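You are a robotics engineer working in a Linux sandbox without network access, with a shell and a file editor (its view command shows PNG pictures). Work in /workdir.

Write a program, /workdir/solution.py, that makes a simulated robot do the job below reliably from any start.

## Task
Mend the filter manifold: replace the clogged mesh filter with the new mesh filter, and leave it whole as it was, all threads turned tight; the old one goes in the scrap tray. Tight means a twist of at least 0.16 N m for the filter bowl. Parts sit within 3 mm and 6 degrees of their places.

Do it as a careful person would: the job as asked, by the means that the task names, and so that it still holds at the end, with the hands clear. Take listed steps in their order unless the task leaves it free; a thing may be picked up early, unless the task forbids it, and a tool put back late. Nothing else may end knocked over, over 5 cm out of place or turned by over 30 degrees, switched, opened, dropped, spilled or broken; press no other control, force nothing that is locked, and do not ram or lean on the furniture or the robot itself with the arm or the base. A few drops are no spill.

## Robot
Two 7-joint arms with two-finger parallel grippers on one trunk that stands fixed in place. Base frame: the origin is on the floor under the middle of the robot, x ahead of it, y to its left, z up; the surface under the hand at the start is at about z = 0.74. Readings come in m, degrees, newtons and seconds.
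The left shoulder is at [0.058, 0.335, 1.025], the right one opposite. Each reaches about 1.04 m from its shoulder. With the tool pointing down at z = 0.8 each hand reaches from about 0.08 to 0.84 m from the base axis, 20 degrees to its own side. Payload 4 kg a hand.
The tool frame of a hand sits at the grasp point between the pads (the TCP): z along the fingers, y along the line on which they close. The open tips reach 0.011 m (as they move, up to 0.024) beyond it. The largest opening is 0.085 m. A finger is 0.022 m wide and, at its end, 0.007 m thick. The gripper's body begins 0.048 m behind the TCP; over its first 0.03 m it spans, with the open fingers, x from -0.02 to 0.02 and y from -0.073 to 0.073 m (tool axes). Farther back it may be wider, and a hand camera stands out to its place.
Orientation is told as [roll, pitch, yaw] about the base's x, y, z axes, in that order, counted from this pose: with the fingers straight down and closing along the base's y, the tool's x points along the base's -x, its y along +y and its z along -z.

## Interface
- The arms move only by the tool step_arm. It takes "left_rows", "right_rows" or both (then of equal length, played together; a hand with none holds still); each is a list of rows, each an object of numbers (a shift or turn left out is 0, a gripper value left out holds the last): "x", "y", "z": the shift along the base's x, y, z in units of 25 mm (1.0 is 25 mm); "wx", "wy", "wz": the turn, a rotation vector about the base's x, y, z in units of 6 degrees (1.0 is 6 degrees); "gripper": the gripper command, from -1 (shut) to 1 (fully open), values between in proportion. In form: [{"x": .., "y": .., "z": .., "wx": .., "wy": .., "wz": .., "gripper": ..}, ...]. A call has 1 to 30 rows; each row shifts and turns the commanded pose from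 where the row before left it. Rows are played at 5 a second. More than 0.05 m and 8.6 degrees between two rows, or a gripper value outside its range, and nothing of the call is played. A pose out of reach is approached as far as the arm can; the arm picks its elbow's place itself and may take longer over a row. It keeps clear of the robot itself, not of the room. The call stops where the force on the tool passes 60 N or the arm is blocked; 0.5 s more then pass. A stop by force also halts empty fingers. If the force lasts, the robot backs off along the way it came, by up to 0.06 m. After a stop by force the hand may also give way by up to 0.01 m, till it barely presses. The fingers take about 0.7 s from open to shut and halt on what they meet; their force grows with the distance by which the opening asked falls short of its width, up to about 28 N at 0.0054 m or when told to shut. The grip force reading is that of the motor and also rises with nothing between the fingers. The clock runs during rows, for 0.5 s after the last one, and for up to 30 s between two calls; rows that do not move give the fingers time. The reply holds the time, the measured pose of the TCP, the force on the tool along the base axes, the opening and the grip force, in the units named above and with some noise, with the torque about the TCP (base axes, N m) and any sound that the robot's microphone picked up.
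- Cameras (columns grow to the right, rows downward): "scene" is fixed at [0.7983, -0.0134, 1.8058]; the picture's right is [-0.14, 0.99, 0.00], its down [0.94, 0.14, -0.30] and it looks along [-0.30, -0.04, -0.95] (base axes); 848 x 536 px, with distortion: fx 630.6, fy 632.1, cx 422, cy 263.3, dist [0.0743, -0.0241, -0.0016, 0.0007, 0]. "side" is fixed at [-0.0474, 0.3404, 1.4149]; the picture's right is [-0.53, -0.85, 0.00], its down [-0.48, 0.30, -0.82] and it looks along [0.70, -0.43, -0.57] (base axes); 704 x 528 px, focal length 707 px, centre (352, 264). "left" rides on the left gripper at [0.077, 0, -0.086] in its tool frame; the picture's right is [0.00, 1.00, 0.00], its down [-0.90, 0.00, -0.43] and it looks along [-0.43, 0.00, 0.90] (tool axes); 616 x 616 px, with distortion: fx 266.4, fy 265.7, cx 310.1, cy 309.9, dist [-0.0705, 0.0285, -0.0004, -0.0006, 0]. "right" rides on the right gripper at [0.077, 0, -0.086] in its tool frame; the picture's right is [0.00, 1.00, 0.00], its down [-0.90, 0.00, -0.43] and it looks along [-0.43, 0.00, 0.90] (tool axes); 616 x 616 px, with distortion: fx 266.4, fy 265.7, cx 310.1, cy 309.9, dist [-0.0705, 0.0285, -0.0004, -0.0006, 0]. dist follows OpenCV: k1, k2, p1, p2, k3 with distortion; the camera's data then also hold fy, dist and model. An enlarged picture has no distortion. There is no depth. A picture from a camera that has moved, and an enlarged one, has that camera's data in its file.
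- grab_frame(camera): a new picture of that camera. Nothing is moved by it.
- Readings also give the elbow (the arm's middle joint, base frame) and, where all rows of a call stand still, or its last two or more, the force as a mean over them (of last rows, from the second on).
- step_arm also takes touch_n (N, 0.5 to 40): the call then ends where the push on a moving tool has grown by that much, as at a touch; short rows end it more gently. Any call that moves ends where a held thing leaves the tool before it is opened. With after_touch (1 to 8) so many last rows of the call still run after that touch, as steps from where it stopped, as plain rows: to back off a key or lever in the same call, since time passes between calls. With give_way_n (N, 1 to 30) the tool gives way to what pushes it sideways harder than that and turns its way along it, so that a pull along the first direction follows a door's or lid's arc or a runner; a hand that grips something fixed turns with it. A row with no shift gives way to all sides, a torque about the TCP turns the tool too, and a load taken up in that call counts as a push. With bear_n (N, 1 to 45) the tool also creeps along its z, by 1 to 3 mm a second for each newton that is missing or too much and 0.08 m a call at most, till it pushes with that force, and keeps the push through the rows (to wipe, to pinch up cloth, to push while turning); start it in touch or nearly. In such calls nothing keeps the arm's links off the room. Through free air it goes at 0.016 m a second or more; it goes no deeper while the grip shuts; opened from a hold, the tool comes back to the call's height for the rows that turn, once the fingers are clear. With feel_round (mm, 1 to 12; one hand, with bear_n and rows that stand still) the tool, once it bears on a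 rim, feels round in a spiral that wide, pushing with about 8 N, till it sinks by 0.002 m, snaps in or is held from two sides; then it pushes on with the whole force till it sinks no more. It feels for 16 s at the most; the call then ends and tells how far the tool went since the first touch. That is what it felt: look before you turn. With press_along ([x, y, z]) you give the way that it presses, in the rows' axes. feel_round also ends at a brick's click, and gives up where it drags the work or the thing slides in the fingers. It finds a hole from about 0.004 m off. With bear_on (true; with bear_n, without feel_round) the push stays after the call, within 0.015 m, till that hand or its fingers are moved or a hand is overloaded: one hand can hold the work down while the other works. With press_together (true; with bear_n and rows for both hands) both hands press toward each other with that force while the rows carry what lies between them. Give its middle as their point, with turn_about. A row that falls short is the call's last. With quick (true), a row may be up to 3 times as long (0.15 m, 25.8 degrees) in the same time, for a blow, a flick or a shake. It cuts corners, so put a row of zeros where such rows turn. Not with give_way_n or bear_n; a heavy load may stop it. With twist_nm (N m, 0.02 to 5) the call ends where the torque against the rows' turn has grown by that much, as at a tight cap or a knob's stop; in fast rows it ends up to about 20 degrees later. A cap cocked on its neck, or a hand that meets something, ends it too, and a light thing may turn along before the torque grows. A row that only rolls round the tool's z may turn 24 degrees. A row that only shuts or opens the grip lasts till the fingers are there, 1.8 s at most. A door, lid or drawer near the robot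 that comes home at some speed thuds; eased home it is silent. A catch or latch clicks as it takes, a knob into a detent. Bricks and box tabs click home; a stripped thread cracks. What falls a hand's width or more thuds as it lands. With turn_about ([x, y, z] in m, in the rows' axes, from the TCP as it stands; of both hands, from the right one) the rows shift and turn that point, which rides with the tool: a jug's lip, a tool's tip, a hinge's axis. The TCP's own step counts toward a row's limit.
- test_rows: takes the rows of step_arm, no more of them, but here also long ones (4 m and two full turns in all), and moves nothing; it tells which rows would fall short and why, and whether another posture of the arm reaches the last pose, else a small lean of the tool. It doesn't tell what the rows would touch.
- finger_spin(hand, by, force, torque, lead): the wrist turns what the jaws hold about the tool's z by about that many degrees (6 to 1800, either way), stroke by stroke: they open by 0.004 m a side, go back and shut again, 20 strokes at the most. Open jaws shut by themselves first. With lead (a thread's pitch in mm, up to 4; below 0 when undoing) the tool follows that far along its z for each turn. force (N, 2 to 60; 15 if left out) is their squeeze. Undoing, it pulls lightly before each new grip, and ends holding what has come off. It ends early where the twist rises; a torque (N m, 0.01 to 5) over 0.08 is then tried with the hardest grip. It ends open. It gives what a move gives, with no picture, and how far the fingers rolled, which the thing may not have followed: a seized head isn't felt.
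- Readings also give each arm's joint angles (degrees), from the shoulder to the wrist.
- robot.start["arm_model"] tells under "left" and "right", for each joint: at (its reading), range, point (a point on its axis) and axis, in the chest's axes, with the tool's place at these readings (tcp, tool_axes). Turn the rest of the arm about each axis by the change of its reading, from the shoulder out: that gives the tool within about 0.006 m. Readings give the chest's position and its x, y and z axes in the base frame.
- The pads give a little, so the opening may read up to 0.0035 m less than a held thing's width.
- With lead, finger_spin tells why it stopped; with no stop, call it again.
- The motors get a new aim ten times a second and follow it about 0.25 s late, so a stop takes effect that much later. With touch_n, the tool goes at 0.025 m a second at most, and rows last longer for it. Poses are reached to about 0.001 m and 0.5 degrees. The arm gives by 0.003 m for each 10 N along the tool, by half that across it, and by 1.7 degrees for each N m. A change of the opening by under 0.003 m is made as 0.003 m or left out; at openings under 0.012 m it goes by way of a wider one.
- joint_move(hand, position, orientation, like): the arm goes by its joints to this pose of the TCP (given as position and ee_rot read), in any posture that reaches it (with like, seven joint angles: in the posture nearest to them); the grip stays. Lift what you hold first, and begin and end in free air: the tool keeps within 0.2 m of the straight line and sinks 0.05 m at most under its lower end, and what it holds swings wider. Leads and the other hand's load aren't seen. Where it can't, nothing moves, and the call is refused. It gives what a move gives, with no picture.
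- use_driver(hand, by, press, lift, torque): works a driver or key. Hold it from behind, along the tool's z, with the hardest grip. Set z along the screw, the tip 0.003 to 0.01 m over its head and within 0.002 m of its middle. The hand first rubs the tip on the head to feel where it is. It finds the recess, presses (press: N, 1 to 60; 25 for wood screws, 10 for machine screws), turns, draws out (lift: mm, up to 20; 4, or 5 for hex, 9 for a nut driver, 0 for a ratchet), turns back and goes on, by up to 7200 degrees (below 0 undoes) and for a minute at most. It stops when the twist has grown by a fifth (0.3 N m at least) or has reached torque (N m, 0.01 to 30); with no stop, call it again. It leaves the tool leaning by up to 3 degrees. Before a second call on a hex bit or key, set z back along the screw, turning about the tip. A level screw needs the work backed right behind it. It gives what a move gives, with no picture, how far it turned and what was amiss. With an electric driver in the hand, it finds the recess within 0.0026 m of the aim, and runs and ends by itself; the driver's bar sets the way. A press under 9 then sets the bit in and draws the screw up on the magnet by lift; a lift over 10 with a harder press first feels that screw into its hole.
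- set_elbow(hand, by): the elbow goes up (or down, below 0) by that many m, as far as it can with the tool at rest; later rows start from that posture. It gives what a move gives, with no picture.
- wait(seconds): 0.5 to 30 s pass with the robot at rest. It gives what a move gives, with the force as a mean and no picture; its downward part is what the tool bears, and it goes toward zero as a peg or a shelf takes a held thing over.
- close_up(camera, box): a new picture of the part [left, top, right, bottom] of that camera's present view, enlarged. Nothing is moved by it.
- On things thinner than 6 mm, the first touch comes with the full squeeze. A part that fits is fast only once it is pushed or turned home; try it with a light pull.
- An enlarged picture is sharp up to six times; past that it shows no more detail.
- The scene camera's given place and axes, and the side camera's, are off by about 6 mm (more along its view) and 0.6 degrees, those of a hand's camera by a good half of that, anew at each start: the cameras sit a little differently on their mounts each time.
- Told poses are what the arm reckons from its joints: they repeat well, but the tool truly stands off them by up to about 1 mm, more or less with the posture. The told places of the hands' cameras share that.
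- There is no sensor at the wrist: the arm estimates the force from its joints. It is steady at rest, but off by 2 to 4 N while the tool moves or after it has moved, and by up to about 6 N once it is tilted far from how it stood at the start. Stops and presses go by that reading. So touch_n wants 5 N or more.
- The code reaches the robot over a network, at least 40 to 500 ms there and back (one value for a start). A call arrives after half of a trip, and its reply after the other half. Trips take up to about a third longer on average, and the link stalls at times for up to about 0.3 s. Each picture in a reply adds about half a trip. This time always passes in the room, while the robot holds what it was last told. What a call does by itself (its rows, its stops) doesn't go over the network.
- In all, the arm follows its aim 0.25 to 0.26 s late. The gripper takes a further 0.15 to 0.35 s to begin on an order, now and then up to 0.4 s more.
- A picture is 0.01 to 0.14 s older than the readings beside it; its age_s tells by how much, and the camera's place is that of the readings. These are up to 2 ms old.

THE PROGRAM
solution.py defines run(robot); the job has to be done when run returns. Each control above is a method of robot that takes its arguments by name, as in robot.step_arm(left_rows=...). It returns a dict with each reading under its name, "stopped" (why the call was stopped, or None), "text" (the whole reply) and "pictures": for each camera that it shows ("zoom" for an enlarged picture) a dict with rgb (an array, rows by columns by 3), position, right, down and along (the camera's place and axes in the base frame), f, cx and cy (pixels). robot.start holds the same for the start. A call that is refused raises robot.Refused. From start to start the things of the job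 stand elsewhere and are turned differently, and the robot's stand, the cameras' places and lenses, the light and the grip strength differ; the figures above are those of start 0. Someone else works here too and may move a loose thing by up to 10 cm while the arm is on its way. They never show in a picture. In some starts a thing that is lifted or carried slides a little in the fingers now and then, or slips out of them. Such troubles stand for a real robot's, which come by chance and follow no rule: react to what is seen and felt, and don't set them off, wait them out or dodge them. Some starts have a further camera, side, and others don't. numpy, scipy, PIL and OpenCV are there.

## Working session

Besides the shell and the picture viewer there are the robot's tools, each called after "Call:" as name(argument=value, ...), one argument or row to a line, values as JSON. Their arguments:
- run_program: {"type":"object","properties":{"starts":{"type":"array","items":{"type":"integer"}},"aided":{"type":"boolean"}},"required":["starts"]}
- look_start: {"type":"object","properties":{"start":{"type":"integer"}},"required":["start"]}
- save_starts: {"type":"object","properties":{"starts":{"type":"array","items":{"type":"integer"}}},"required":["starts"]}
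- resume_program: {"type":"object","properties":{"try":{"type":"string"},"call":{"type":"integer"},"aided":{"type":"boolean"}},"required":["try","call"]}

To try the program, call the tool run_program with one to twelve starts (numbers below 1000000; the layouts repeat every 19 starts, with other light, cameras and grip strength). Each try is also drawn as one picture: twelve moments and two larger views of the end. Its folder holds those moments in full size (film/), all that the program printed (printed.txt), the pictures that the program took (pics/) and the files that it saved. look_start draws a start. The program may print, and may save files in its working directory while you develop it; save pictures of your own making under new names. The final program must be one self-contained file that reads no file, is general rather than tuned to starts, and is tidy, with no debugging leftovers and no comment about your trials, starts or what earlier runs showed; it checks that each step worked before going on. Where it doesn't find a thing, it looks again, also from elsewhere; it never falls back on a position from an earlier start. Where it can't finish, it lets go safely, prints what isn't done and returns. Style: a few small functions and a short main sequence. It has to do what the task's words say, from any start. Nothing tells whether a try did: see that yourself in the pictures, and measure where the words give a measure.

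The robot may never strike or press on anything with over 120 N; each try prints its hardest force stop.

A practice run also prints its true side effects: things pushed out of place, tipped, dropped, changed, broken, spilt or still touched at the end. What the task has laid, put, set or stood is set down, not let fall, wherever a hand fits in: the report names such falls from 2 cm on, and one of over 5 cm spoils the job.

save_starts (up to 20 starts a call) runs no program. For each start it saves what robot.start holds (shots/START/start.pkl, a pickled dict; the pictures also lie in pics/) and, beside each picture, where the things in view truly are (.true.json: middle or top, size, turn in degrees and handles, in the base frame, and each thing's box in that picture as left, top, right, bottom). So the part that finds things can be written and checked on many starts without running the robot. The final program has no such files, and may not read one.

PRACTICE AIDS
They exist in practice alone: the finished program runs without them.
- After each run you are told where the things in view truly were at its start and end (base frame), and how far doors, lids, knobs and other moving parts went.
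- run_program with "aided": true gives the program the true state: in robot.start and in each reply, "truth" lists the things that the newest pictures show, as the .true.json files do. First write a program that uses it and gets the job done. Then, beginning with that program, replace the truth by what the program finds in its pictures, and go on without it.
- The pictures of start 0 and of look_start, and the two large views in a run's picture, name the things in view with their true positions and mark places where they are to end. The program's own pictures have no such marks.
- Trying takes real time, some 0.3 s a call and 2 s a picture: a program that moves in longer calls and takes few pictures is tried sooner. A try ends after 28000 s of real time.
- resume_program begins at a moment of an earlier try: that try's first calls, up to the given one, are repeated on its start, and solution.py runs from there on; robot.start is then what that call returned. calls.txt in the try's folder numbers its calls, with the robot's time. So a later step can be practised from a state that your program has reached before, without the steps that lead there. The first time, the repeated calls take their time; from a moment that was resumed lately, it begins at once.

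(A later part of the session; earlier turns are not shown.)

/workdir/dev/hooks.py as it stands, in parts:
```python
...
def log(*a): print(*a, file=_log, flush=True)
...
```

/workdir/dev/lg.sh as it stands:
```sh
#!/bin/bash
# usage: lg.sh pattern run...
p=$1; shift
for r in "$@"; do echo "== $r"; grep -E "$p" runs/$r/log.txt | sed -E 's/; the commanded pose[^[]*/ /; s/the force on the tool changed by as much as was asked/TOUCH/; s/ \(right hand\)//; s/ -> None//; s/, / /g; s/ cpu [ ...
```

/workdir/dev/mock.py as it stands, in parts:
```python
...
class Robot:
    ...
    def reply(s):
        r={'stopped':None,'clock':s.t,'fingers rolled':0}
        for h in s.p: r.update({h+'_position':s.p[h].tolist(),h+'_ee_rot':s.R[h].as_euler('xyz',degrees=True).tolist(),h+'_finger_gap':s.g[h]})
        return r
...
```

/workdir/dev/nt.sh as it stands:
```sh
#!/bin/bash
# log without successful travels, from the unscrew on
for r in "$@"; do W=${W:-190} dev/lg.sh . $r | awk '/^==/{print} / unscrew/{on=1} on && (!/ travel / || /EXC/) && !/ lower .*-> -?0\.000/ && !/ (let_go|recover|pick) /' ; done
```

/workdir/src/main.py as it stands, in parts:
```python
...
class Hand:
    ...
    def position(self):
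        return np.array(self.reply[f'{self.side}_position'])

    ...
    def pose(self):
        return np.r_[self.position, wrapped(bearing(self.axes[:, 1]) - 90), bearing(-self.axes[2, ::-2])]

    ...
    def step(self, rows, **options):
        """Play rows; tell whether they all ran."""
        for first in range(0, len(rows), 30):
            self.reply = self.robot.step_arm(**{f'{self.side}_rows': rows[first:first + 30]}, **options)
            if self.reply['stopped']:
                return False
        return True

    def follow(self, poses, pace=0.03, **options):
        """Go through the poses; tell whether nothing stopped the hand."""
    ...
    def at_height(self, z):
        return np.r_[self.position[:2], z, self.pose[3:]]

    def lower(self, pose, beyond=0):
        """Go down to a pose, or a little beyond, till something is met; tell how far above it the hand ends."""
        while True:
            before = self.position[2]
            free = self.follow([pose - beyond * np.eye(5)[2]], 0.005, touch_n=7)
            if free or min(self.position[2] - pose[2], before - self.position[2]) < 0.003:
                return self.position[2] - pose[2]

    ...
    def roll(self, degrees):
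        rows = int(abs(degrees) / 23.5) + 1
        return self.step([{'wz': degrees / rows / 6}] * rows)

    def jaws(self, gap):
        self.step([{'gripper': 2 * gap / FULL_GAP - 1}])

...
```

```bash
cd /workdir; W=220 dev/lg.sh . 014_start48 | tail -32; W=200 dev/lg.sh . 014_start46 | grep -v " travel .*[0-9]\]$" | sed -n 5,60p
```

```text
== 014_start48
0 go_home [.3593 .4799 1.120 50 -.1] gap 0.0853 F[-0.2 -0.3 -1.0] j[-38 3 -11 90 0 87 156]
8 go_home [.3603 -.4799 1.120 -50 .1] gap 0.0853 F[0.9 0.1 -0.8] j[-44 4 -19 89 1 87 155]
32 calibrate [2.2 0.4 6.1] [0.03 0.01 0.29]
43 travel [.6679 -.1345 .9708 -27 .] [.6683 -.1349 .9711 -27 -.1] gap 0.0853 F[1.4 -0.1 0.0] j[1 65 -79 40 65 102 113]
48 travel [.6679 -.1345 .9708 -117 .] [.6675 -.1352 .9705 -117 -.2] gap 0.0853 F[0.6 0.8 -0.3] j[1 62 -69 41 56 98 24]
53 travel [.6679 -.1345 .9708 -207 .] [.6676 -.1342 .9712 153 .] gap 0.0853 F[0.7 -0.2 -1.1] j[2 59 -59 40 48 96 -63]
58 travel [.6679 -.1345 .9708 -297 .] [.668 -.1351 .9708 63 .3] gap 0.0853 F[0.5 -0.7 0.1] j[4 56 -46 41 36 92 -149]
 recognise #9 P([.6737 -.1349 .8386]|[. . 1.000]) belief 0.81 [(0.79 1.0) (0.76 1.0) (0.75 1.0) (0.83 1.0)] err [-1.3 0.1 -2.4] tilt 0/0
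60 find bowl [.75 -.135 .74] 
89 travel [.6003 -.1162 .9078 -23 .] [.6011 -.1165 .9079 -23 -.1] gap 0.0853 F[1.3 -0.6 -0.1] j[-7 69 -86 66 69 95 97]
94 travel [.6003 -.1162 .9267 -113 .] [.6002 -.1167 .9265 -113 .2] gap 0.0853 F[1.8 -0.9 -0.9] j[-6 62 -76 65 59 90 12]
99 travel [.6003 -.1162 .9078 -203 .] [.6001 -.1167 .9075 157 -.3] gap 0.0853 F[0.3 1.3 -0.4] j[-4 56 -60 67 47 80 -74]
104 travel [.6003 -.1162 .9267 -293 .] [.6008 -.1162 .9264 67 .2] gap 0.0853 F[0.6 0.8 -0.8] j[2 49 -42 65 32 77 -154]
 recognise #14 P([.6004 -.1176 .7767]|[. . 1.000]) belief 0.75 [(0.74 1.0) (0.71 1.0) (0.68 1.0) (0.75 1.0)] err [-1.6 0.4 -1.3] tilt 0/0
106 find new [.6737 -.1349 .] 
126 travel [.6737 -.1349 .9337 -42 .] [.673 -.1344 .9326 -42 -.3] gap 0.0853 F[1.4 0.0 -1.5] j[-1 68 -79 44 67 99 96]
131 lower [.6737 -.1349 .8616 -42 .] -> 0.001073 [.6728 -.1347 .8627 -42 .4] gap 0.0639 F[1.1 0.4 -0.6] j[-3 72 -77 52 69 91 91]
 grip_bowl failed [.6752 -.1337 .8612 138 .] gap 0.0473 F[5.6 1.8 -0.5] j[35 60 49 53 -41 80 -39]
145 feel_axis -> EXC the jaws do not hold the filter bowl seen [.6737 -.1349 .8386] felt [.6737 -.1349 .] true [.675 -.135 .841]
145/339 survey -> EXC the jaws do not hold the filter bowl tray ([.6974 .0946 .],89.48,[.0622 .0702]) bare 244 bench [.75 -.135 .74]
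149/345 let_go 
 recognise #9 P([.5748 .0144 .8412]|[. . 1.000]) belief 0.81 [(0.8 1.0) (0.82 1.0) (0.8 1.0) (0.56 1.0)] err [-0.2 -0.6 0.2] tilt 0/0
61 find bowl [.645 .02 .74] 
 recognise #17 P([.6339 -.1732 .7797]|[. . 1.000]) belief 0.88 [(0.89 1.0) (0.85 1.0) (0.87 1.0) (0.86 1.0)] err [-0.1 0.8 1.7] tilt 0/0
117 find new [.5748 .0144 .] 
142 lower [.5748 .0144 .8642 -26 .] -> 1.626e-05 [.5744 .0141 .8642 -26 -.2] gap 0.0644 F[2.2 -0.3 -0.1] j[9 71 -79 59 68 91 88]
164 feel_axis seen [.5748 .0144 .8412] felt [.575 .0152 .] true [.575 .015 .841]
164/389 survey tray ([.5942 .2503 .],0.1433,[.0718 .0592]) bare 219 bench [.645 .02 .74]
171 lower [.575 .0152 .8642 -296 .] -> -0.0006837 [.5754 .0159 .8635 64 -.3] gap 0.0644 F[1.5 0.6 -0.2] j[58 63 66 62 -54 84 -121]
 STOP 3: TOUCH [.5745 .0151 .8709] [2.7 0.4 -0.9] 0.08
254 lower [.5746 .0149 .8709 4 -.2] -> 0 [.5745 .0151 .8709 4 -.3] gap 0.0444 F[2.7 0.4 -0.9] j[13 61 -55 58 47 80 126]
254 comes_off -> True 
258 let_go 
258/546 unscrew 
258/556 choose bowl set aside -> (right,([.575 .0152 .8801 . .],0.0683,[.4248 -.0756 .74],330,0)) 
265 glance bowl #18 match 0.87 marks 1.00 err [0. 0.2 0. ] tilt 0/0
269 lower [.575 .0152 .8801 . .] -> -0.0001948 [.5751 .0154 .8799 -.3 -.] gap 0.0679 F[1.9 -0.4 0.7] j[14 60 -53 58 45 80 122]
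271/570 pick bowl ([.575 .0152 .8801 . .],0.0683,[.4248 -.0756 .74],330,0) gap 0.0444
 STOP 9: the arm was blocked [.5708 .0152 .8962] [0.8 -0.7 1.0] -0.16
274/575 set_down [.4248 -.0756 .74] 330 0 -> EXC the hand could not rise 
 STOP 8: the arm was blocked [.565 .0155 .9076] [-1.7 -0.7 -0.2] -0.27
 STOP 3: TOUCH [.5649 .0153 .9075] [-0.9 -0.3 -0.1] -0.29
278 lower [.565 .0155 .76 -.2716 -13] -> 0.1475 [.5649 .0153 .9075 -.264 -13] gap 0.0435 F[-0.9 -0.3 -0.1] j[19 66 -54 36 38 100 132]
281 let_go 
 seat belief #20 0.80 err [0. 0.2 0. ] tilt 0/0
289 find_again bowl [.5708 .0152 .8962] 
289/594 recover bowl 
300 lower [.575 .0152 .872 -296 .] -> 0 [.5748 .0149 .872 64 .] gap 0.0641 F[2.4 1.2 0.4] j[35 51 4 60 -4 70 -148]
381 lower [.5753 .015 .8794 4 .2] -> 0.0007 [.5756 .0153 .8801 4 .2] gap 0.0435 F[1.5 0.0 -0.5] j[14 61 -55 58 47 81 126]
381 comes_off -> True 
385 let_go 
385/687 unscrew 
385/700 choose bowl set aside -> (right,([.575 .0152 .8801 . .],0.0683,[.4248 -.0756 .74],330,0)) 
391 glance bowl #21 match 0.88 marks 1.00 err [0. 0.2 0. ] tilt 0/0
396 lower [.575 .0152 .8801 . .] -> -0.0003948 [.575 .0152 .8797 .2016 -.3] gap 0.0693 F[2.9 0.2 3.2] j[14 61 -55 57 46 81 122]
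397/711 pick bowl ([.575 .0152 .8801 . .],0.0683,[.4248 -.0756 .74],330,0) gap 0.0441
 STOP 9: the arm was blocked [.5689 .0153 .8981] [2.9 0.8 -0.2] -0.25
400/715 set_down [.4248 -.0756 .74] 330 0 -> EXC the hand could not rise 
DROP filter bowl ([0.575 0.015 0.849] 0 -103.0)
 STOP step_arm INJECTED drop of filter bowl [.5682 .0153 .9676] [2.2 1.9 1.7] -0.01
407 let_go 
 seat belief #23 0.81 err [0. 0.2 0. ] tilt 0/0
414 find_again bowl [.5689 .0153 .8981] 
414/740 recover bowl 
426 lower [.575 .0152 .872 -296 .] -> -0.0001 [.5751 .0161 .8719 64 -.] gap 0.0641 F[3.3 1.0 1.7] j[34 51 1 60 -1 70 -150]
508 lower [.5758 .0153 .8798 5 .] -> 0.0001 [.5755 .0151 .8799 5 .2] gap 0.0435 F[2.7 0.8 -2.0] j[13 61 -56 58 47 81 126]
508 comes_off -> True 
512 let_go 
512/838 unscrew 
512/842 choose bowl set aside -> (right,([.575 .0152 .8801 . .],0.0683,[.4248 -.0756 .74],330,0)) 
518 glance bowl #24 match 0.87 marks 1.00 err [0. 0.2 0. ] tilt 0/0
522 lower [.575 .0152 .8801 . .] -> -0.0007948 [.5757 .0148 .8793 .0002 .1] gap 0.0693 F[1.2 0.5 1.1] j[14 61 -55 58 46 80 122]
524/854 pick bowl ([.575 .0152 .8801 . .],0.0683,[.4248 -.0756 .74],330,0) gap 0.0444
 STOP 10: the arm was blocked [.5701 .0152 .8994] [2.4 3.2 -0.6] -0.06
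528/858 set_down [.4248 -.0756 .74] 330 0 -> EXC the hand could not rise 
DROP filter bowl ([0.575 0.015 0.849] 0 -103.0)
 STOP step_arm INJECTED drop of filter bowl [.5689 .0152 .9555] [1.4 0.2 -0.3] -0.01
```

```bash
cd /workdir && ls runs/014_start46/film; awk '$2>262 && $2<283' runs/014_start46/calls.txt; awk '$2>125 && $2<147' runs/014_start48/calls.txt; W=200 dev/lg.sh . 014_start46 | grep -v " travel .*[0-9]\]$" | sed -n 61,90p;  grep -l "was blocked" runs/*/log.txt
```

```text
00_0s.png
01_45s.png
02_107s.png
03_171s.png
04_251s.png
05_351s.png
06_426s.png
07_591s.png
08_833s.png
09_1031s.png
10_1210s.png
11_1379s.png
116 263.8 s step_arm
117 264.8 s wait
118 264.9 s close_up
119 266.3 s step_arm
120 269.4 s step_arm
121 271.3 s step_arm
122 274.0 s step_arm
123 276.8 s step_arm
124 277.9 s step_arm
125 279.0 s step_arm
126 280.0 s step_arm
127 281.2 s step_arm
128 282.7 s step_arm
52 125.3 s step_arm
53 126.1 s step_arm
54 127.3 s step_arm
55 130.9 s step_arm
56 131.8 s step_arm
57 133.7 s step_arm
58 134.9 s step_arm
59 136.7 s step_arm
60 137.5 s step_arm
61 139.4 s step_arm
62 140.8 s step_arm
63 142.6 s step_arm
64 143.4 s step_arm
65 145.1 s step_arm
66 146.7 s step_arm
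533 let_go 
 seat belief #26 0.82 err [0. 0.2 0. ] tilt 0/0
542 find_again bowl [.5701 .0152 .8994] 
542/879 recover bowl 
553 lower [.575 .0152 .872 -296 .] -> -0.0005 [.5751 .0149 .8715 64 -.1] gap 0.0647 F[2.7 0.7 2.5] j[34 51 1 60 -1 70 -149]
635 lower [.5749 .0148 .8789 4 .] -> 0.0003 [.575 .0152 .8792 4 -.1] gap 0.0435 F[2.1 0.9 0.9] j[11 65 -66 58 56 85 122]
635 comes_off -> True 
639 let_go 
639/997 unscrew 
639/1003 choose bowl set aside -> (right,([.575 .0152 .8801 . .],0.0683,[.4248 -.0756 .74],330,0)) 
645 glance bowl #27 match 0.88 marks 1.00 err [0. 0.2 0. ] tilt 0/0
649 lower [.575 .0152 .8801 . .] -> -0.0002948 [.5751 .015 .8798 -.1 -.1] gap 0.0679 F[0.2 1.2 2.6] j[12 64 -64 58 54 85 118]
651/1018 pick bowl ([.575 .0152 .8801 . .],0.0683,[.4248 -.0756 .74],330,0) gap 0.0444
DROP filter bowl ([0.553 -0.015 0.897] 48 -78.0)
 STOP step_arm INJECTED drop of filter bowl [.511 -.0243 .9665] [0.6 -0.1 3.3] -0.06
657/1031 set_down [.4248 -.0756 .74] 330 0 -> EXC the filter bowl slipped out 
659 let_go 
 seat belief #29 0.54 err [ 22. 31.2 -48. ] tilt 0/48
 recognise #34 P([.5023 -.0422 .7645]|[-.91 .42 .]) belief 0.37 [(0.1 1.0) (0.65 0.95) (0.07 1.0) (0.09 0.0)] err [ -46.7 -29.2 -132.5] tilt 90/49
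 recognise #38 P([.5852 -.0323 .7254]|[-.29 -.27 .92]) belief 0.37 [(0.41 0.71) (0.27 0.58) (0.4 1.0) (0.44 0.0)] err [ 23.2 -11.3 -171.6] tilt 23/49
 recognise #45 P([.8752 -.0873 .7268]|[-.97 .12 -.21]) belief 0.42 [(0.19 0.86) (0.44 1.0) (0.4 1.0) (0.43 0.25)] err [ 313.2 -66.3 -170.2] tilt 102/49
 recognise #51 P([.5612 -.0203 .8964]|[-.25 -.69 .68]) belief 0.92 [(0.92 1.0) (0.92 1.0) (0.93 1.0) (0.75 1.0)] err [-0.8 0.7 -0.6] tilt 47/49
811 find bowl [.511 -.0243 .9665] 
811 find_again bowl [.511 -.0243 .9665] 
 seat belief #53 0.09 
 recognise #117 P([.7419 .2708 .7811]|[.52 -.85 -.]) belief 0.38 [(0.43 0.5) (0.51 0.55) (0.53 0.58) (0.42 0.68)] 
1031 go_home [.36 -.4801 1.120 -50 .1] gap 0.0853 F[-1.0 0.8 -0.2] j[-42 3 -17 90 1 87 156]
1051 calibrate [-1.3 -4.7 -0.5] [ 0.07 -0.36 0.47]
1130 go_home [.3603 .4803 1.120 50 -.2] gap 0.0853 F[0.4 1.3 1.2] j[-44 4 -19 89 1 88 156]
 recognise #197 P([.7443 -.0515 .7164]|[.24 -.97 .]) belief 0.10 [(0.01 0.05) (0.2 0.52) (0.12 0.12) (0.0 0.74)] 
runs/011_start20/log.txt
runs/013_start42/log.txt
runs/014_start46/log.txt
runs/014_start47/log.txt
```

View /workdir/runs/014_start46/film.png

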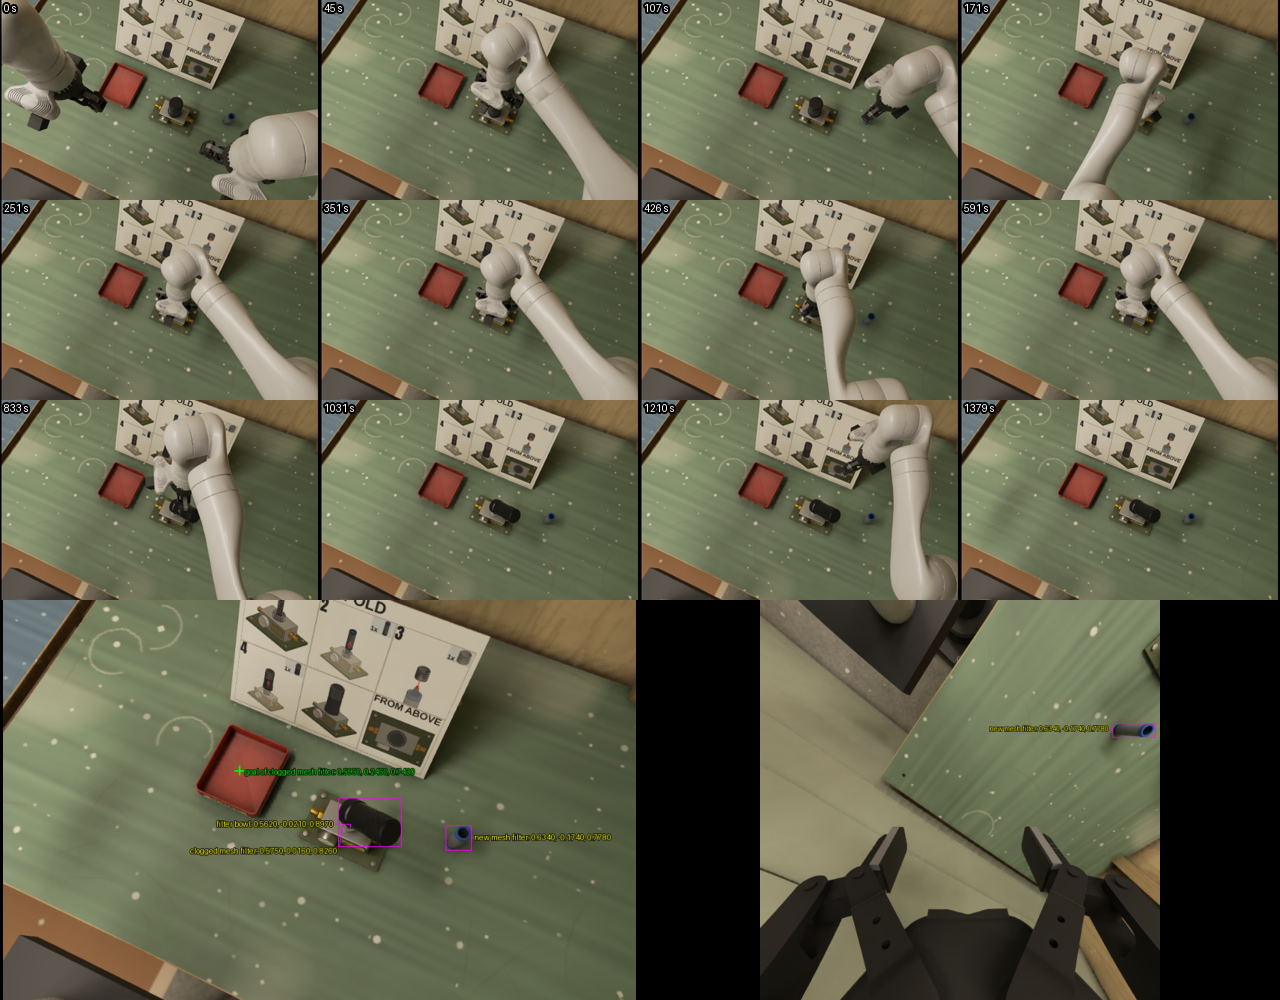

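```bash
cd /workdir && for r in 011_start20 014_start47; do W=200 dev/lg.sh . $r | grep -B9 -A4 "was blocked" | head -50; done; grep "STOP.*blocked" runs/014_start46/log.txt
```

```text
236 travel [.6257 -.0355 .979 -107 .] [.6254 -.0354 .9795 -107 -.1] gap 0.0852 F[-1.8 0.8 -0.7] j[15 56 -44 39 34 94 32]
 seat belief #17 0.85 err [ 0.7 -0.5 0. ] tilt 0/0
238 find_again bowl [.6249 -.0352 .9438] 
238/552 recover bowl 
238/555 choose bowl set aside -> (right,([.6257 -.0355 .8801 255 .],0.0683,[.4757 -.0955 .74],255,0)) 
243 travel [.6257 -.0355 .944 255 .] [.6262 -.0353 .9438 -105 .] gap 0.0852 F[-1.6 2.0 -0.8] j[14 56 -43 45 35 88 32]
244 glance bowl #18 match 0.90 marks 1.00 err [ 0.7 -0.5 0. ] tilt 0/0
251 lower [.6257 -.0355 .8801 255 .] -> 0.0001052 [.6258 -.0362 .8802 -105 -.1] gap 0.0684 F[-1.0 1.9 0.2] j[12 60 -44 52 37 80 30]
253/584 pick bowl ([.6257 -.0355 .8801 255 .],0.0683,[.4757 -.0955 .74],255,0) gap 0.0448
 STOP 9: the arm was blocked [.6249 -.0404 .9153] [-0.7 0.8 -2.8] 0.06
256 travel [.4757 -.0955 .8448 255 -.1] -> EXC the hand could not rise [.6249 -.0404 .9153 -105 3] gap 0.0440 F[-0.7 0.8 -2.8] j[16 61 -41 40 34 92 34]
256/592 set_down [.4757 -.0955 .74] 255 0 -> EXC the hand could not rise 
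 STOP 7: the arm was blocked [.6244 -.0422 .9191] [1.2 1.1 -4.1] 0.14
 STOP 3: TOUCH [.6234 -.0418 .918] [0.5 0.2 -1.3] 0.07
261 lower [.6244 -.0422 .76 -106 6] -> 0.158 [.6234 -.0418 .918 -106 6] gap 0.0436 F[0.5 0.2 -1.3] j[18 59 -38 41 34 91 32]
265 let_go 
268 travel [.6257 -.0355 .979 -17 .] [.6262 -.0352 .9786 -17 -.5] gap 0.0852 F[-2.3 0.6 0.1] j[14 58 -54 38 43 96 119]
275 travel [.6257 -.0355 .979 -107 .] [.6258 -.0355 .9779 -107 .1] gap 0.0852 F[0.1 0.7 -1.5] j[16 55 -40 40 32 92 33]
 seat belief #20 0.87 err [ 0.7 -0.5 0. ] tilt 0/0
276 find_again bowl [.6249 -.0404 .9153] 
276/639 recover bowl 
276/642 choose bowl set aside -> (right,([.6257 -.0355 .8801 255 .],0.0683,[.4757 -.0955 .74],255,0)) 
281 travel [.6257 -.0355 .944 255 .] [.6252 -.0355 .9438 -105 .1] gap 0.0852 F[-1.9 -1.1 -0.1] j[15 56 -40 45 32 88 33]
282 glance bowl #21 match 0.90 marks 1.00 err [ 0.7 -0.5 0. ] tilt 0/0
289 lower [.6257 -.0355 .8801 255 .] -> -0.0003948 [.6251 -.0356 .8797 -105 .] gap 0.0692 F[-0.4 -0.7 1.4] j[13 59 -40 52 34 79 31]
291/672 pick bowl ([.6257 -.0355 .8801 255 .],0.0683,[.4757 -.0955 .74],255,0) gap 0.0436
 STOP 9: the arm was blocked [.6243 -.0422 .9146] [-1.9 0.7 -2.7] 0.05
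295 travel [.4757 -.0955 .8445 255 .] -> EXC the hand could not rise [.6243 -.0422 .9146 -105 4] gap 0.0436 F[-1.9 0.7 -2.7] j[16 60 -38 41 32 91 34]
295/681 set_down [.4757 -.0955 .74] 255 0 -> EXC the hand could not rise 
DROP filter bowl ([0.625 -0.035 0.849] 0 -35.0)
 STOP step_arm INJECTED drop of filter bowl [.6236 -.0419 .9914] [-0.7 3.1 0.8] 0.14
--
316/737 choose bowl set aside -> (right,([.6257 -.0355 .8801 255 .],0.0683,[.4757 -.0955 .74],255,0)) 
326 travel [.6257 -.0355 .944 255 .] [.6258 -.0352 .944 -105 .] gap 0.0852 F[0.2 0.9 -0.6] j[15 56 -40 45 32 87 33]
328 glance bowl #24 match 0.89 marks 1.00 err [ 0.7 -0.5 0. ] tilt 0/0
334 lower [.6257 -.0355 .8801 255 .] -> -0.0001948 [.6251 -.0356 .8799 -105 .1] gap 0.0684 F[-0.6 0.8 0.4] j[14 58 -38 53 33 78 31]
336/774 pick bowl ([.6257 -.0355 .8801 255 .],0.0683,[.4757 -.0955 .74],255,0) gap 0.0444
DROP filter bowl ([0.625 -0.035 0.849] 0 -31.0)
 STOP step_arm INJECTED drop of filter bowl [.6249 -.0414 .916] [8.9 2.4 0.6] -0.04
342 travel [.4757 -.0958 .8445 255 .1] -> EXC the hand could not rise [.6249 -.0414 .916 -106 3] gap 0.0440 F[8.9 2.4 0.6] j[16 61 -38 38 30 93 35]
342/792 set_down [.4757 -.0955 .74] 255 0 -> EXC the hand could not rise 
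 STOP 7: the arm was blocked [.6238 -.0444 .9204] [1.8 1.7 -3.4] 0.07
 STOP 3: TOUCH [.6227 -.0439 .9193] [1.1 1.0 0.4] 0.09
347 lower [.6238 -.0444 .76 -106 6] -> 0.1593 [.6227 -.0439 .9193 -106 6] gap 0.0436 F[1.1 1.0 0.4] j[18 59 -35 41 32 91 33]
351 let_go 
356 travel [.6257 -.0355 .979 -17 .] [.6254 -.0357 .9794 -17 .3] gap 0.0852 F[-0.6 2.3 0.1] j[14 57 -52 40 41 95 119]
361 travel [.6257 -.0355 .979 -107 .] [.626 -.0349 .979 -107 .1] gap 0.0852 F[-2.5 1.7 -1.3] j[17 54 -38 39 30 92 33]
 seat belief #26 0.87 err [ 0.7 -0.5 0. ] tilt 0/0
363 find_again bowl [.6249 -.0414 .916] 
363/838 recover bowl 
1355 travel [.2402 -.3418 .9937 -276 20] [.241 -.3419 .9938 84 20] gap 0.0853 F[1.1 0.7 -0.9] j[54 -32 57 130 7 66 -100]
1358 travel [.1693 -.4949 .9937 -331 20] -> EXC the arm has no way to get there [.2409 -.3419 .9938 84 20] gap 0.0853 F[1.0 0.7 -0.8] j[54 -32 57 130 7 66 -100]
1358 travel [.1253 -.5043 .9937 -324 20] -> EXC the arm has no way to get there [.2409 -.3419 .9938 84 20] gap 0.0853 F[1.0 0.7 -0.8] j[54 -32 57 130 7 66 -100]
1365 travel [.2058 -.5155 1.006 -341 10] [.2055 -.5153 1.005 20 10] gap 0.0853 F[1.9 1.0 -2.2] j[33 -39 57 124 26 72 -148]
1373 travel [.6092 -.523 1.006 -331 10] [.6101 -.5226 1.005 29 10] gap 0.0853 F[-1.0 0.0 -1.0] j[126 -47 116 68 37 79 -153]
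1383 travel [.7607 -.5736 .9937 -345 20] [.7611 -.5729 .9937 15 20] gap 0.0853 F[0.5 0.8 -1.7] j[140 -61 121 35 41 80 -155]
1388 travel [.8294 -.2107 1.053 -333 30] [.83 -.2104 1.052 26 30] gap 0.0853 F[-0.3 0.0 -2.3] j[168 -57 120 38 44 71 -173]
1395 travel [.5044 .1533 1.006 -265 10] -> EXC the hand did not get there [.6545 -.0149 1.030 64 20] gap 0.0853 F[2.4 1.1 -1.1] j[175 -61 92 54 61 86 -169]
1407 travel [.36 -.48 1.120 -50 .] [.3601 -.4794 1.120 -50 -.1] gap 0.0853 F[0.4 -0.1 -1.4] j[94 -42 65 91 39 106 107]
 STOP joint_move stopped: the arm was blocked (forearm on something outside) [.3328 -.4864 1.157] [0.4 -0.4 -1.1] 0.04
1411 go_home [.3328 -.4864 1.157 -51 4] gap 0.0853 F[0.4 -0.4 -1.1] j[80 -37 57 91 35 104 112]
1421 travel [.4461 .1085 1.006 191 10] [.4457 .1087 1.005 -169 10] gap 0.0853 F[0.4 -0.3 0.4] j[20 27 -9 81 -2 81 -38]
1433 travel [.5332 .0394 .9713 13 .] [.5329 .0391 .972 13 .] gap 0.0853 F[-0.4 0.7 -1.3] j[9 45 -48 67 32 81 114]
1439 travel [.5332 .0394 .9713 103 .] [.5333 .0393 .9712 103 -.4] gap 0.0853 F[0.8 -0.6 -0.1] j[18 39 -27 68 17 76 34]
      STOP step_arm stopped in row 9 (right hand): the arm was blocked; the commanded pose is now the measured one   [.5708 .0152 .8962] [0.8, -0.7, 1.0] -0.16
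      STOP step_arm stopped in row 8 (right hand): the arm was blocked; the commanded pose is now the measured one   [.565 .0155 .9076] [-1.7, -0.7, -0.2] -0.27
      STOP step_arm stopped in row 9 (right hand): the arm was blocked; the commanded pose is now the measured one   [.5689 .0153 .8981] [2.9, 0.8, -0.2] -0.25
      STOP step_arm stopped in row 10 (right hand): the arm was blocked; the commanded pose is now the measured one   [.5701 .0152 .8994] [2.4, 3.2, -0.6] -0.06
```

```bash
cd /workdir && cat > /tmp/ns.py <<'EOF'
import glob,re
for f in sorted(glob.glob('runs/*/log.txt')):
    L=open(f).read().split('\n'); last=-99
    for i,l in enumerate(L):
        if 'slipped out' in l and i-last>4:
            last=i
            inj=any('DROP' in x for x in L[max(0,i-4):i])
            if inj: continue
            rec=next((x for x in L[i:i+80] if ' find ' in x or 'find_again' in x),'')
            j=L.index(rec) if rec else i
            r=[x for x in L[i:j+1] if 'recognise' in x or 'seat belief' in x]
            print(f[5:-8],re.sub(' +',' ',L[i-1])[:150]); print('     ',re.sub(' +',' ',l)[:170]); print('     ',re.sub(' +',' ',r[-1])[:70] if r else '')
EOF
python /tmp/ns.py | head -90
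```

```text
011_start20  STOP step_arm stopped in row 6 (right hand): the held thing left the tool; the commanded pose is now the measured one [.6249 -.0352 .9438] [-1.2, 0.8
       224/523 travel [.4754 -.0951 .845 315 .1] -> EXC the filter bowl slipped out [.6249 -.0352 .9438 -.099 -.2] gap 0.0020 F[-1.2, 0.8, -1.3] j[11, 61, -60, 44, 49, 93, 132]
       seat belief #17 0.85 err [ 0.7 -0.5 0. ] tilt 0/0 yaw 0/-19.0
014_start47  STOP step_arm stopped in row 10 (right hand): the held thing left the tool; the commanded pose is now the measured one [.5467 .2166 .8326] [0.0, 1.7,
       359/673 travel [.5463 .2179 .8158 . 10] -> EXC the clogged mesh filter slipped out [.5467 .2166 .8326 -.4828 10] gap 0.0000 F[0.0, 1.7, -1.5] j[41, 74, -55, 31, 61, 83, 
       recognise #29 P([.5417 .1625 .7793]|[. . 1.000]) belief 0.84 [(0.85, 
```

```bash
cd /workdir && W=190 dev/nt.sh 014_start38 | grep -v "seat belief" | sed -n '14,100p'
```

```text
320/617 set_down [.4251 -.0056 .74] 345 0 
325/622 find_tray 
325/637 choose clogged in the scrap tray -> (right,([.5737 -.0344 .8443 345 10],0.0498,[.5948 .1945 .743],15,0)) 
333 glance clogged #22 match 0.66 marks 1.00 err [0.1 0.3 0. ] tilt 0/0
DROP clogged mesh filter ([0.534 0.083 0.753] 90 135.0)
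 STOP step_arm INJECTED drop of clogged mesh filter [.5882 .1282 .8609] [-0.2 1.1 0.4] 0.19
348 travel [.5934 .1942 .8155 15 10] -> EXC the clogged mesh filter slipped out [.5882 .1282 .8609 7 10] gap 0.0000 F[-0.2 1.1 0.4] j[27 66 -55 48 58 78 120]
348/659 set_down [.5948 .1945 .743] 15 0 -> EXC the clogged mesh filter slipped out 
 recognise #29 P([.5333 .0831 .7535]|[-.71 -.71 .]) belief 0.87 [(0.88 1.0) (0.84 1.0) (0.81 1.0) (0.87 1.0)] err [-0.7 0.1 0.5] tilt 90/90
385 find clogged [.5882 .1282 .8609] 
385 find_again clogged [.5882 .1282 .8609] 
385/756 choose clogged in the scrap tray -> (right,([.5252 .075 .7685 -135 -10],0.0498,[.5948 .1945 .743],270,90)) 
411 glance clogged #30 match 0.84 marks 1.00 err [-0.7 0.1 0.5] tilt 90/90
419 lower [.5252 .075 .7685 -135 -10] -> -6.59e-05 [.5247 .0743 .7684 -135 -10] gap 0.0500 F[-1.0 1.0 1.7] j[24 56 -31 80 37 43 -22]
426 check_grip #31 P([.0084 -. .0195]|[-.98 . -.19]) match 0.85 err [ 0.4 -1.4 -2.1] tilt 90/90
 STOP 7: TOUCH [.5951 .1829 .7729] [-0.6 1.8 3.1] 0.18
436 glance clogged -> EXC the clogged mesh filter is not at its place #32 match 0.67 marks 1.00 err [-2.2 -1.5 -1. ] tilt 90/90
436/805 set_down [.5948 .1945 .743] 270 90 -> EXC the clogged mesh filter is not at its place 
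 recognise #38 P([.5962 .196 .7577]|[.01 -1.000 -.]) belief 0.81 [(0.83 1.0) (0.78 1.0) (0.73 1.0) (0.56 1.0)] err [-0.8 0. 0.7] tilt 90/90
477 find clogged [.5946 .1826 .8894] P([.5948 .1945 .756]|[-. -1.000 .]) 
477 find_again clogged [.5946 .1826 .8894] 
502/892 find_tray 
MOVED new mesh filter [-.0806 -.0046 .]
502/931 choose new on the manifold -> (None,None) 
502/943 choose bowl set aside -> (right,([.4251 -.1256 .8241 345 .],0.0683,[.4251 -.1256 .74],345,0)) 
524 glance bowl #40 match 0.89 marks 1.00 err [-0.9 0.4 0. ] tilt 0/0
534 check_grip #41 P([. -. .0287]|[. -. -1.000]) match 0.94 err [-0.4 -0.2 1.6] tilt 1/1
 STOP 6: TOUCH [.4253 -.1253 .8233] [-1.2 3.1 -0.1] 0.1
538 lower [.4252 -.1256 .8217 345 -.1] -> 0.001617 [.4253 -.1253 .8233 -15 -.1] gap 0.0436 F[-1.2 3.1 -0.1] j[-4 45 -52 108 46 51 94]
543 glance bowl #42 match 0.84 marks 1.00 err [-0.9 0.4 0. ] tilt 0/0
543/989 set_down [.4251 -.1256 .74] 345 0 
543/1006 choose new on the manifold -> (None,None) 
543/1009 choose bowl set aside -> (right,([.4251 -.1256 .8241 345 .],0.0683,[.4251 -.1256 .74],345,0)) 
562 glance bowl #43 match 0.89 marks 1.00 err [-0.9 0.4 0. ] tilt 0/0
573 check_grip #44 P([. .0001 .0272]|[.01 -. -1.000]) match 0.94 err [-0.9 0.5 3.9] tilt 1/1
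 STOP 5: TOUCH [.4249 -.1254 .8243] [-1.3 2.0 -1.1] 0.2
 STOP 2: TOUCH [.4251 -.1258 .8242] [-1.5 2.0 -1.1] 0.05
577 lower [.4252 -.1258 .8202 345 -.3] -> 0.003961 [.4251 -.1258 .8242 -15 -.2] gap 0.0436 F[-1.5 2.0 -1.1] j[-4 44 -52 108 45 51 95]
582 glance bowl #45 match 0.86 marks 1.00 err [-0.9 0.4 0. ] tilt 0/0
582/1064 set_down [.4251 -.1256 .74] 345 0 
582/1082 choose new on the manifold -> (None,None) 
582/1088 choose bowl set aside -> (right,([.4251 -.1256 .8241 345 .],0.0683,[.4251 -.1256 .74],345,0)) 
601 glance bowl #46 match 0.90 marks 1.00 err [-0.9 0.4 0. ] tilt 0/0
606 lower [.4251 -.1256 .8241 345 .] -> 5.164e-06 [.4251 -.1258 .8241 -15 -.2] gap 0.0692 F[-0.5 0.6 2.2] j[-4 44 -51 108 45 51 95]
611 check_grip #47 P([.0002 .0001 .025]|[. . -1.000]) match 0.94 err [-1.2 0.4 6. ] tilt 0/0
 STOP 5: TOUCH [.4259 -.1257 .8243] [0.4 2.1 -0.5] 0.12
 STOP 2: TOUCH [.4261 -.1254 .8241] [1.2 2.3 0.7] 0.02
616 lower [.4253 -.1258 .818 345 -.2] -> 0.006125 [.4261 -.1254 .8241 -15 -.2] gap 0.0436 F[1.2 2.3 0.7] j[-4 44 -51 108 45 50 95]
616/1132 set_down [.4251 -.1256 .74] 345 0 -> EXC the filter bowl did not come to rest where it should 
622 check_grip #48 P([.0003 .0001 .0269]|[. . -1.000]) match 0.96 err [-1.9 0.4 3.8] tilt 0/0
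 STOP 5: TOUCH [.4252 -.1257 .8242] [-0.6 1.1 -0.1] 0.03
 STOP 2: TOUCH [.4253 -.1256 .8241] [-0.8 0.9 0.5] 0.1
627 lower [.4254 -.1258 .8199 345 -.2] -> 0.004233 [.4253 -.1256 .8241 -15 -.1] gap 0.0436 F[-0.8 0.9 0.5] j[-4 44 -51 108 44 50 95]
632 glance bowl #49 match 0.88 marks 1.00 err [-1.9 0.4 0. ] tilt 0/0
632 set_down [.4251 -.1256 .74] 345 0 
 recognise #55 P([.4265 -.1263 .7926]|[. . 1.000]) belief 0.87 [(0.86 1.0) (0.78 1.0) (0.89 1.0) (0.82 1.0)] err [-0.5 -0.3 -0.4] tilt 0/0
665 find bowl [.4261 -.1254 .8241] P([.4251 -.1256 .793]|[. . 1.000]) 
665 find_again bowl [.4261 -.1254 .8241] 
665/1283 choose new on the manifold -> (None,None) 
665/1291 choose bowl set aside -> (right,([.4265 -.1263 .8237 75 .],0.0683,[.4251 -.1256 .74],75,0)) 
698 glance bowl #56 match 0.74 marks 1.00 err [-0.5 -0.3 -0.4] tilt 0/0
709 check_grip #57 P([.0002 .0001 .0311]|[. . -1.000]) match 0.97 err [ 0. -0.5 -0.8] tilt 0/0
 STOP 6: TOUCH [.425 -.1253 .8236] [-0.8 2.0 0.6] 0.21
718 glance bowl #58 match 0.73 marks 1.00 err [ 0.1 -0.6 0. ] tilt 0/0
718/1360 set_down [.4251 -.1256 .74] 75 0 
718/1377 choose new on the manifold -> (None,None) 
718/1382 choose bowl set aside -> (right,([.4251 -.1256 .8241 75 .],0.0683,[.4251 -.1256 .74],75,0)) 
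738 glance bowl #59 match 0.67 marks 1.00 err [ 0.1 -0.6 0. ] tilt 0/0
749 check_grip #60 P([-.0006 -. .032]|[-. . -1.000]) match 0.96 err [-0.4 -0.5 -0.4] tilt 0/1
 STOP 7: TOUCH [.4253 -.1259 .8245] [-0.6 0.8 -1.1] 0.1
758 glance bowl #61 match 0.72 marks 1.00 err [-0.9 -0.6 0. ] tilt 0/0
758/1443 set_down [.4251 -.1256 .74] 75 0 
758/1465 choose new on the manifold -> (None,None) 
758/1468 choose bowl set aside -> (right,([.4251 -.1256 .8241 75 .],0.0683,[.4251 -.1256 .74],75,0)) 
778 glance bowl #62 match 0.77 marks 1.00 err [-0.9 -0.6 0. ] tilt 0/0
790 check_grip #63 P([-.0006 .0001 .0321]|[-. -. -1.000]) match 0.96 err [-0.2 -1.4 -0.2] tilt 0/1
 STOP 7: TOUCH [.4251 -.1263 .8245] [-0.3 1.4 0.3] 0.2
799 glance bowl #64 match 0.79 marks 1.00 err [-0.9 -0.6 0. ] tilt 0/0
799/1525 set_down [.4251 -.1256 .74] 75 0 
799/1540 choose new on the manifold -> (None,None) 
799/1544 choose bowl set aside -> (right,([.4251 -.1256 .8241 75 .],0.0683,[.4251 -.1256 .74],75,0)) 
818 glance bowl #65 match 0.76 marks 1.00 err [-0.9 -0.6 0. ] tilt 0/0
828 check_grip #66 P([.0006 -.0001 .0316]|[-. . -1.000]) match 0.96 err [ 0.1 -0.9 0. ] tilt 0/0
 STOP 7: TOUCH [.4256 -.1254 .8249] [-1.0 1.9 -1.3] 0.19
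838 glance bowl #67 match 0.77 marks 1.00 err [-0.9 -0.6 0. ] tilt 0/0
838/1609 set_down [.4251 -.1256 .74] 75 0 
838/1626 choose new on the manifold -> (None,None) 
```

```bash
cd /workdir && cp src/main.py solution.py && cat >> solution.py <<'EOF'

def run(robot):
    robot.start['pictures'] = {'right': None, 'left': None}
    h = Hand(robot, 'right')
    yaw = h.pose[3]
    for axis, z in (((.6737, -.1349), .8616), ((.675, -.135), .8616), ((.6737, -.1349), .865), ((.6737, -.1349), .869), ((.675, -.135), .858)):
        for turn in (0, -90, -180, -270):
            h.follow([[*axis, z, yaw + turn, 0]])
            h.jaws(0); g = h.gap; f = h.reply['right_finger_force']
            h.reply = robot.wait(seconds=1)
            print(axis, z, turn, 'gap', g, f, '->', h.gap, h.reply['right_finger_force'], np.round(h.position, 4), h.reply['right_contact_force'])
            h.jaws(0.064)
        h.roll(270)
EOF
```

```text
(no output)
```

Call:
resume_program(
  try="014_start48",
  call=55,
  aided=true,
)

```text
start 48: the program ran to its end; ended at 308 s after 85 calls; force stops 0; side effects: none; picture: runs/015_start48/film.png
truly, at the start (base frame, m): new mesh filter middle [0.602, -0.118, 0.778], turned 69.0 degrees; filter bowl middle [0.675, -0.135, 0.841], turned -90.0 degrees; scrap tray top [0.695, 0.095, 0.743], turned -90.0 degrees
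truly, at the end (base frame, m): new mesh filter middle [0.602, -0.118, 0.778], turned 69.0 degrees; filter bowl middle [0.675, -0.135, 0.841], turned -90.0 degrees; scrap tray top [0.695, 0.095, 0.743], turned -90.0 degrees; leaflet middle [0.896, -0.246, 0.873], turned -83.0 degrees; scrap tray middle [0.695, 0.095, 0.755], turned -90.0 degrees
(0.6737, -0.1349) 0.8616 0 gap 0.0449 41.4 -> 0.0449 41.2 [ 0.6733 -0.1346  0.8622] [1.5, -0.2, -0.3]
(0.6737, -0.1349) 0.8616 -90 gap 0.0452 40.6 -> 0.0452 40.9 [ 0.6739 -0.1346  0.8617] [2.2, -0.6, -1.5]
(0.6737, -0.1349) 0.8616 -180 gap 0.0452 41.0 -> 0.0452 41.3 [ 0.6739 -0.1347  0.8622] [1.7, 1.1, -0.7]
(0.6737, -0.1349) 0.8616 -270 gap 0.0452 40.9 -> 0.0452 41.0 [ 0.674  -0.1351  0.8618] [1.8, -1.4, -0.2]
(0.675, -0.135) 0.8616 0 gap 0.0445 41.4 -> 0.0445 41.0 [ 0.6743 -0.1353  0.8624] [-1.7, -3.2, 1.6]
(0.675, -0.135) 0.8616 -90 gap 0.0462 40.5 -> 0.0462 40.6 [ 0.6751 -0.1335  0.8605] [-2.6, -0.1, -0.3]
(0.675, -0.135) 0.8616 -180 gap 0.0456 40.5 -> 0.0456 40.7 [ 0.6748 -0.1355  0.8614] [1.7, -0.5, -0.4]
(0.675, -0.135) 0.8616 -270 gap 0.0456 41.4 -> 0.0456 41.2 [ 0.6743 -0.1346  0.8615] [-2.3, 0.9, 0.2]
(0.6737, -0.1349) 0.865 0 gap 0.0439 41.5 -> 0.0439 41.2 [ 0.6736 -0.1347  0.8652] [1.7, 0.4, 0.0]
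(0.6737, -0.1349) 0.865 -90 gap 0.0439 41.2 -> 0.0439 41.5 [ 0.6737 -0.1349  0.866 ] [2.6, 0.3, -0.7]
(0.6737, -0.1349) 0.865 -180 gap 0.0439 41.8 -> 0.0439 41.4 [ 0.6741 -0.1349  0.8643] [2.3, -0.9, -0.8]
(0.6737, -0.1349) 0.865 -270 gap 0.0439 41.2 -> 0.0439 41.4 [ 0.674  -0.1349  0.866 ] [1.2, 0.3, 2.1]
(0.6737, -0.1349) 0.869 0 gap 0.0439 41.4 -> 0.0439 41.7 [ 0.6735 -0.1347  0.8694] [1.5, 0.4, -1.0]
(0.6737, -0.1349) 0.869 -90 gap 0.0439 41.4 -> 0.0439 41.6 [ 0.6739 -0.1347  0.8693] [0.6, 0.1, -2.2]
(0.6737, -0.1349) 0.869 -180 gap 0.0439 41.3 -> 0.0439 41.7 [ 0.6738 -0.1346  0.8695] [1.4, 0.4, -0.6]
(0.6737, -0.1349) 0.869 -270 gap 0.0439 41.4 -> 0.0439 41.8 [ 0.674  -0.1348  0.8696] [1.3, 0.5, -1.4]
(0.675, -0.135) 0.858 0 gap 0.0483 40.2 -> 0.0483 39.8 [ 0.6743 -0.135   0.8582] [-1.7, -1.1, 1.5]
(0.675, -0.135) 0.858 -90 gap 0.049 40.2 -> 0.049 39.1 [ 0.6753 -0.1331  0.8577] [0.5, 2.1, -0.9]
(0.675, -0.135) 0.858 -180 gap 0.049 40.4 -> 0.049 39.3 [ 0.6744 -0.1353  0.858 ] [-0.9, -3.3, 0.1]
(0.675, -0.135) 0.858 -270 gap 0.0496 39.8 -> 0.0496 39.4 [ 0.6745 -0.1342  0.8579] [0.7, -0.6, -1.8]
```

```bash
cd /workdir && cp src/main.py solution.py && cat >> solution.py <<'EOF'

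def run(robot):
    robot.start['pictures'] = {'right': None, 'left': None}
    h = Hand(robot, 'right')
    def truth():
        r = robot.grab_frame(camera='right')
        return [(t['centre'], t['yaw'], t['tilt']) for t in r['truth'] if t['name'] == 'filter bowl']
    def pull(tag, back=0, by=0.011):
        p = h.pose
        h.follow([h.at_height(p[2] + by)], 0.003, touch_n=12)
        lift = h.position[2] - p[2]
        print(tag, 'lift %.4f' % lift, h.reply['stopped'] is not None, h.reply['right_contact_force'], truth())
        h.lower(p, back)
        print('     back at %.4f' % (h.position[2] - p[2]), h.reply['right_contact_force'])
        return lift > 0.008
    print(h.pose, h.gap, truth())
    for turn in (0, 3, 5, 8, 12, 0):
        h.roll(turn)
        if pull('ccw %d' % turn): break
    pull('again', by=0.025)
    for turn in (-2, -2, -3, -4, -8):
        h.roll(turn)
        if not pull('cw %d' % turn): break
    h.roll(20); pull('ccw 20', back=0.003)
    pull('after press')
    h.roll(10); pull('ccw 10')
    h.jaws(0.064); h.jaws(0); pull('regrip')
EOF
```

```text
(no output)
```

Call:
resume_program(
  try="014_start46",
  call=121,
  aided=true,
)

```text
start 46: the program ran to its end; ended at 299 s after 28 calls; force stops 0; side effects: mf bowl is still touched; picture: runs/016_start46/film.png
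truly, at the start (base frame, m): new mesh filter middle [0.634, -0.174, 0.778], turned 2.0 degrees; filter bowl middle [0.575, 0.015, 0.841], turned -90.0 degrees; scrap tray top [0.595, 0.245, 0.743], turned -90.0 degrees; scrap tray middle [0.595, 0.245, 0.755], turned -90.0 degrees
truly, at the end (base frame, m): new mesh filter middle [0.634, -0.174, 0.778], turned 2.0 degrees; filter bowl middle [0.575, 0.015, 0.849], turned -101.0 degrees; scrap tray top [0.595, 0.245, 0.743], turned -90.0 degrees; scrap tray middle [0.595, 0.245, 0.755], turned -90.0 degrees; leaflet middle [0.822, 0.133, 0.873], turned -90.0 degrees
[ 0.5751      0.0152      0.8797     -0.2994764  -0.10000137] 0.0444 [([0.575, 0.015, 0.849], -100.0, 0)]
ccw 0 lift 0.0116 False [2.4, 0.4, -0.1] [([0.575, 0.016, 0.861], -101.0, 0)]
     back at 0.0000 [2.9, 0.8, -0.1]
again lift 0.0253 False [0.6, -0.3, -3.0] [([0.574, 0.015, 0.874], -103.0, 0)]
     back at 0.0002 [1.3, -0.5, 0.1]
cw -2 lift 0.0001 True [1.8, 0.0, -2.3] [([0.575, 0.015, 0.849], -106.0, 0)]
     back at 0.0001 [1.7, 0.0, -1.6]
ccw 20 lift 0.0111 False [3.4, -0.4, -3.0] [([0.574, 0.015, 0.86], -100.0, 0)]
     back at 0.0002 [1.5, 1.2, -1.8]
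after press lift 0.0109 False [2.9, 1.3, -2.0] [([0.575, 0.016, 0.86], -100.0, 0)]
     back at 0.0001 [3.7, -1.1, -0.2]
ccw 10 lift 0.0108 False [1.5, -0.9, -4.2] [([0.575, 0.015, 0.86], -100.0, 0)]
     back at 0.0002 [0.5, 1.1, -0.2]
regrip lift 0.0113 False [1.4, 0.1, -0.9] [([0.575, 0.015, 0.86], -101.0, 0)]
     back at 0.0002 [1.7, -2.3, 0.6]
```

```bash
cd /workdir && cp src/main.py solution.py && cat >> solution.py <<'EOF'

def run(robot):
    robot.start['pictures'] = {'right': None, 'left': None}
    h = Hand(robot, 'right')
    def show(tag):
        r = robot.grab_frame(camera='right')
        print(tag, np.round(h.pose[2:4], 4), h.reply['stopped'] and h.reply['stopped'][:90], h.reply['right_contact_force'], h.reply['right_torque'], h.gap, [(t['centre'][2], t['yaw']) for t in r['truth'] if t['name'] == 'filter bowl'])
    show('start')
    for t in (-20, -40, -40): h.roll(t); show('roll %d' % t)
    for t in (40, 40, 10, 10, 10, 10, 20): h.roll(t); show('roll %d' % t)
    h.roll(-120); show('roll -120')
    h.step([{'wz': 2}] * 12, twist_nm=0.1); show('twist stop')
    h.roll(-120); show('roll -120')
    h.step([{'z': 0.08}]); show('preload')
    for t in (40, 40, 20, 20, 20): h.step([{'wz': t / 12, 'z': t / 720 * 0.08}] * 2); show('roll %d' % t)
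    h.follow([h.at_height(h.position[2] + 0.011)], 0.003, touch_n=12); show('pull')
EOF
```

```text
(no output)
```

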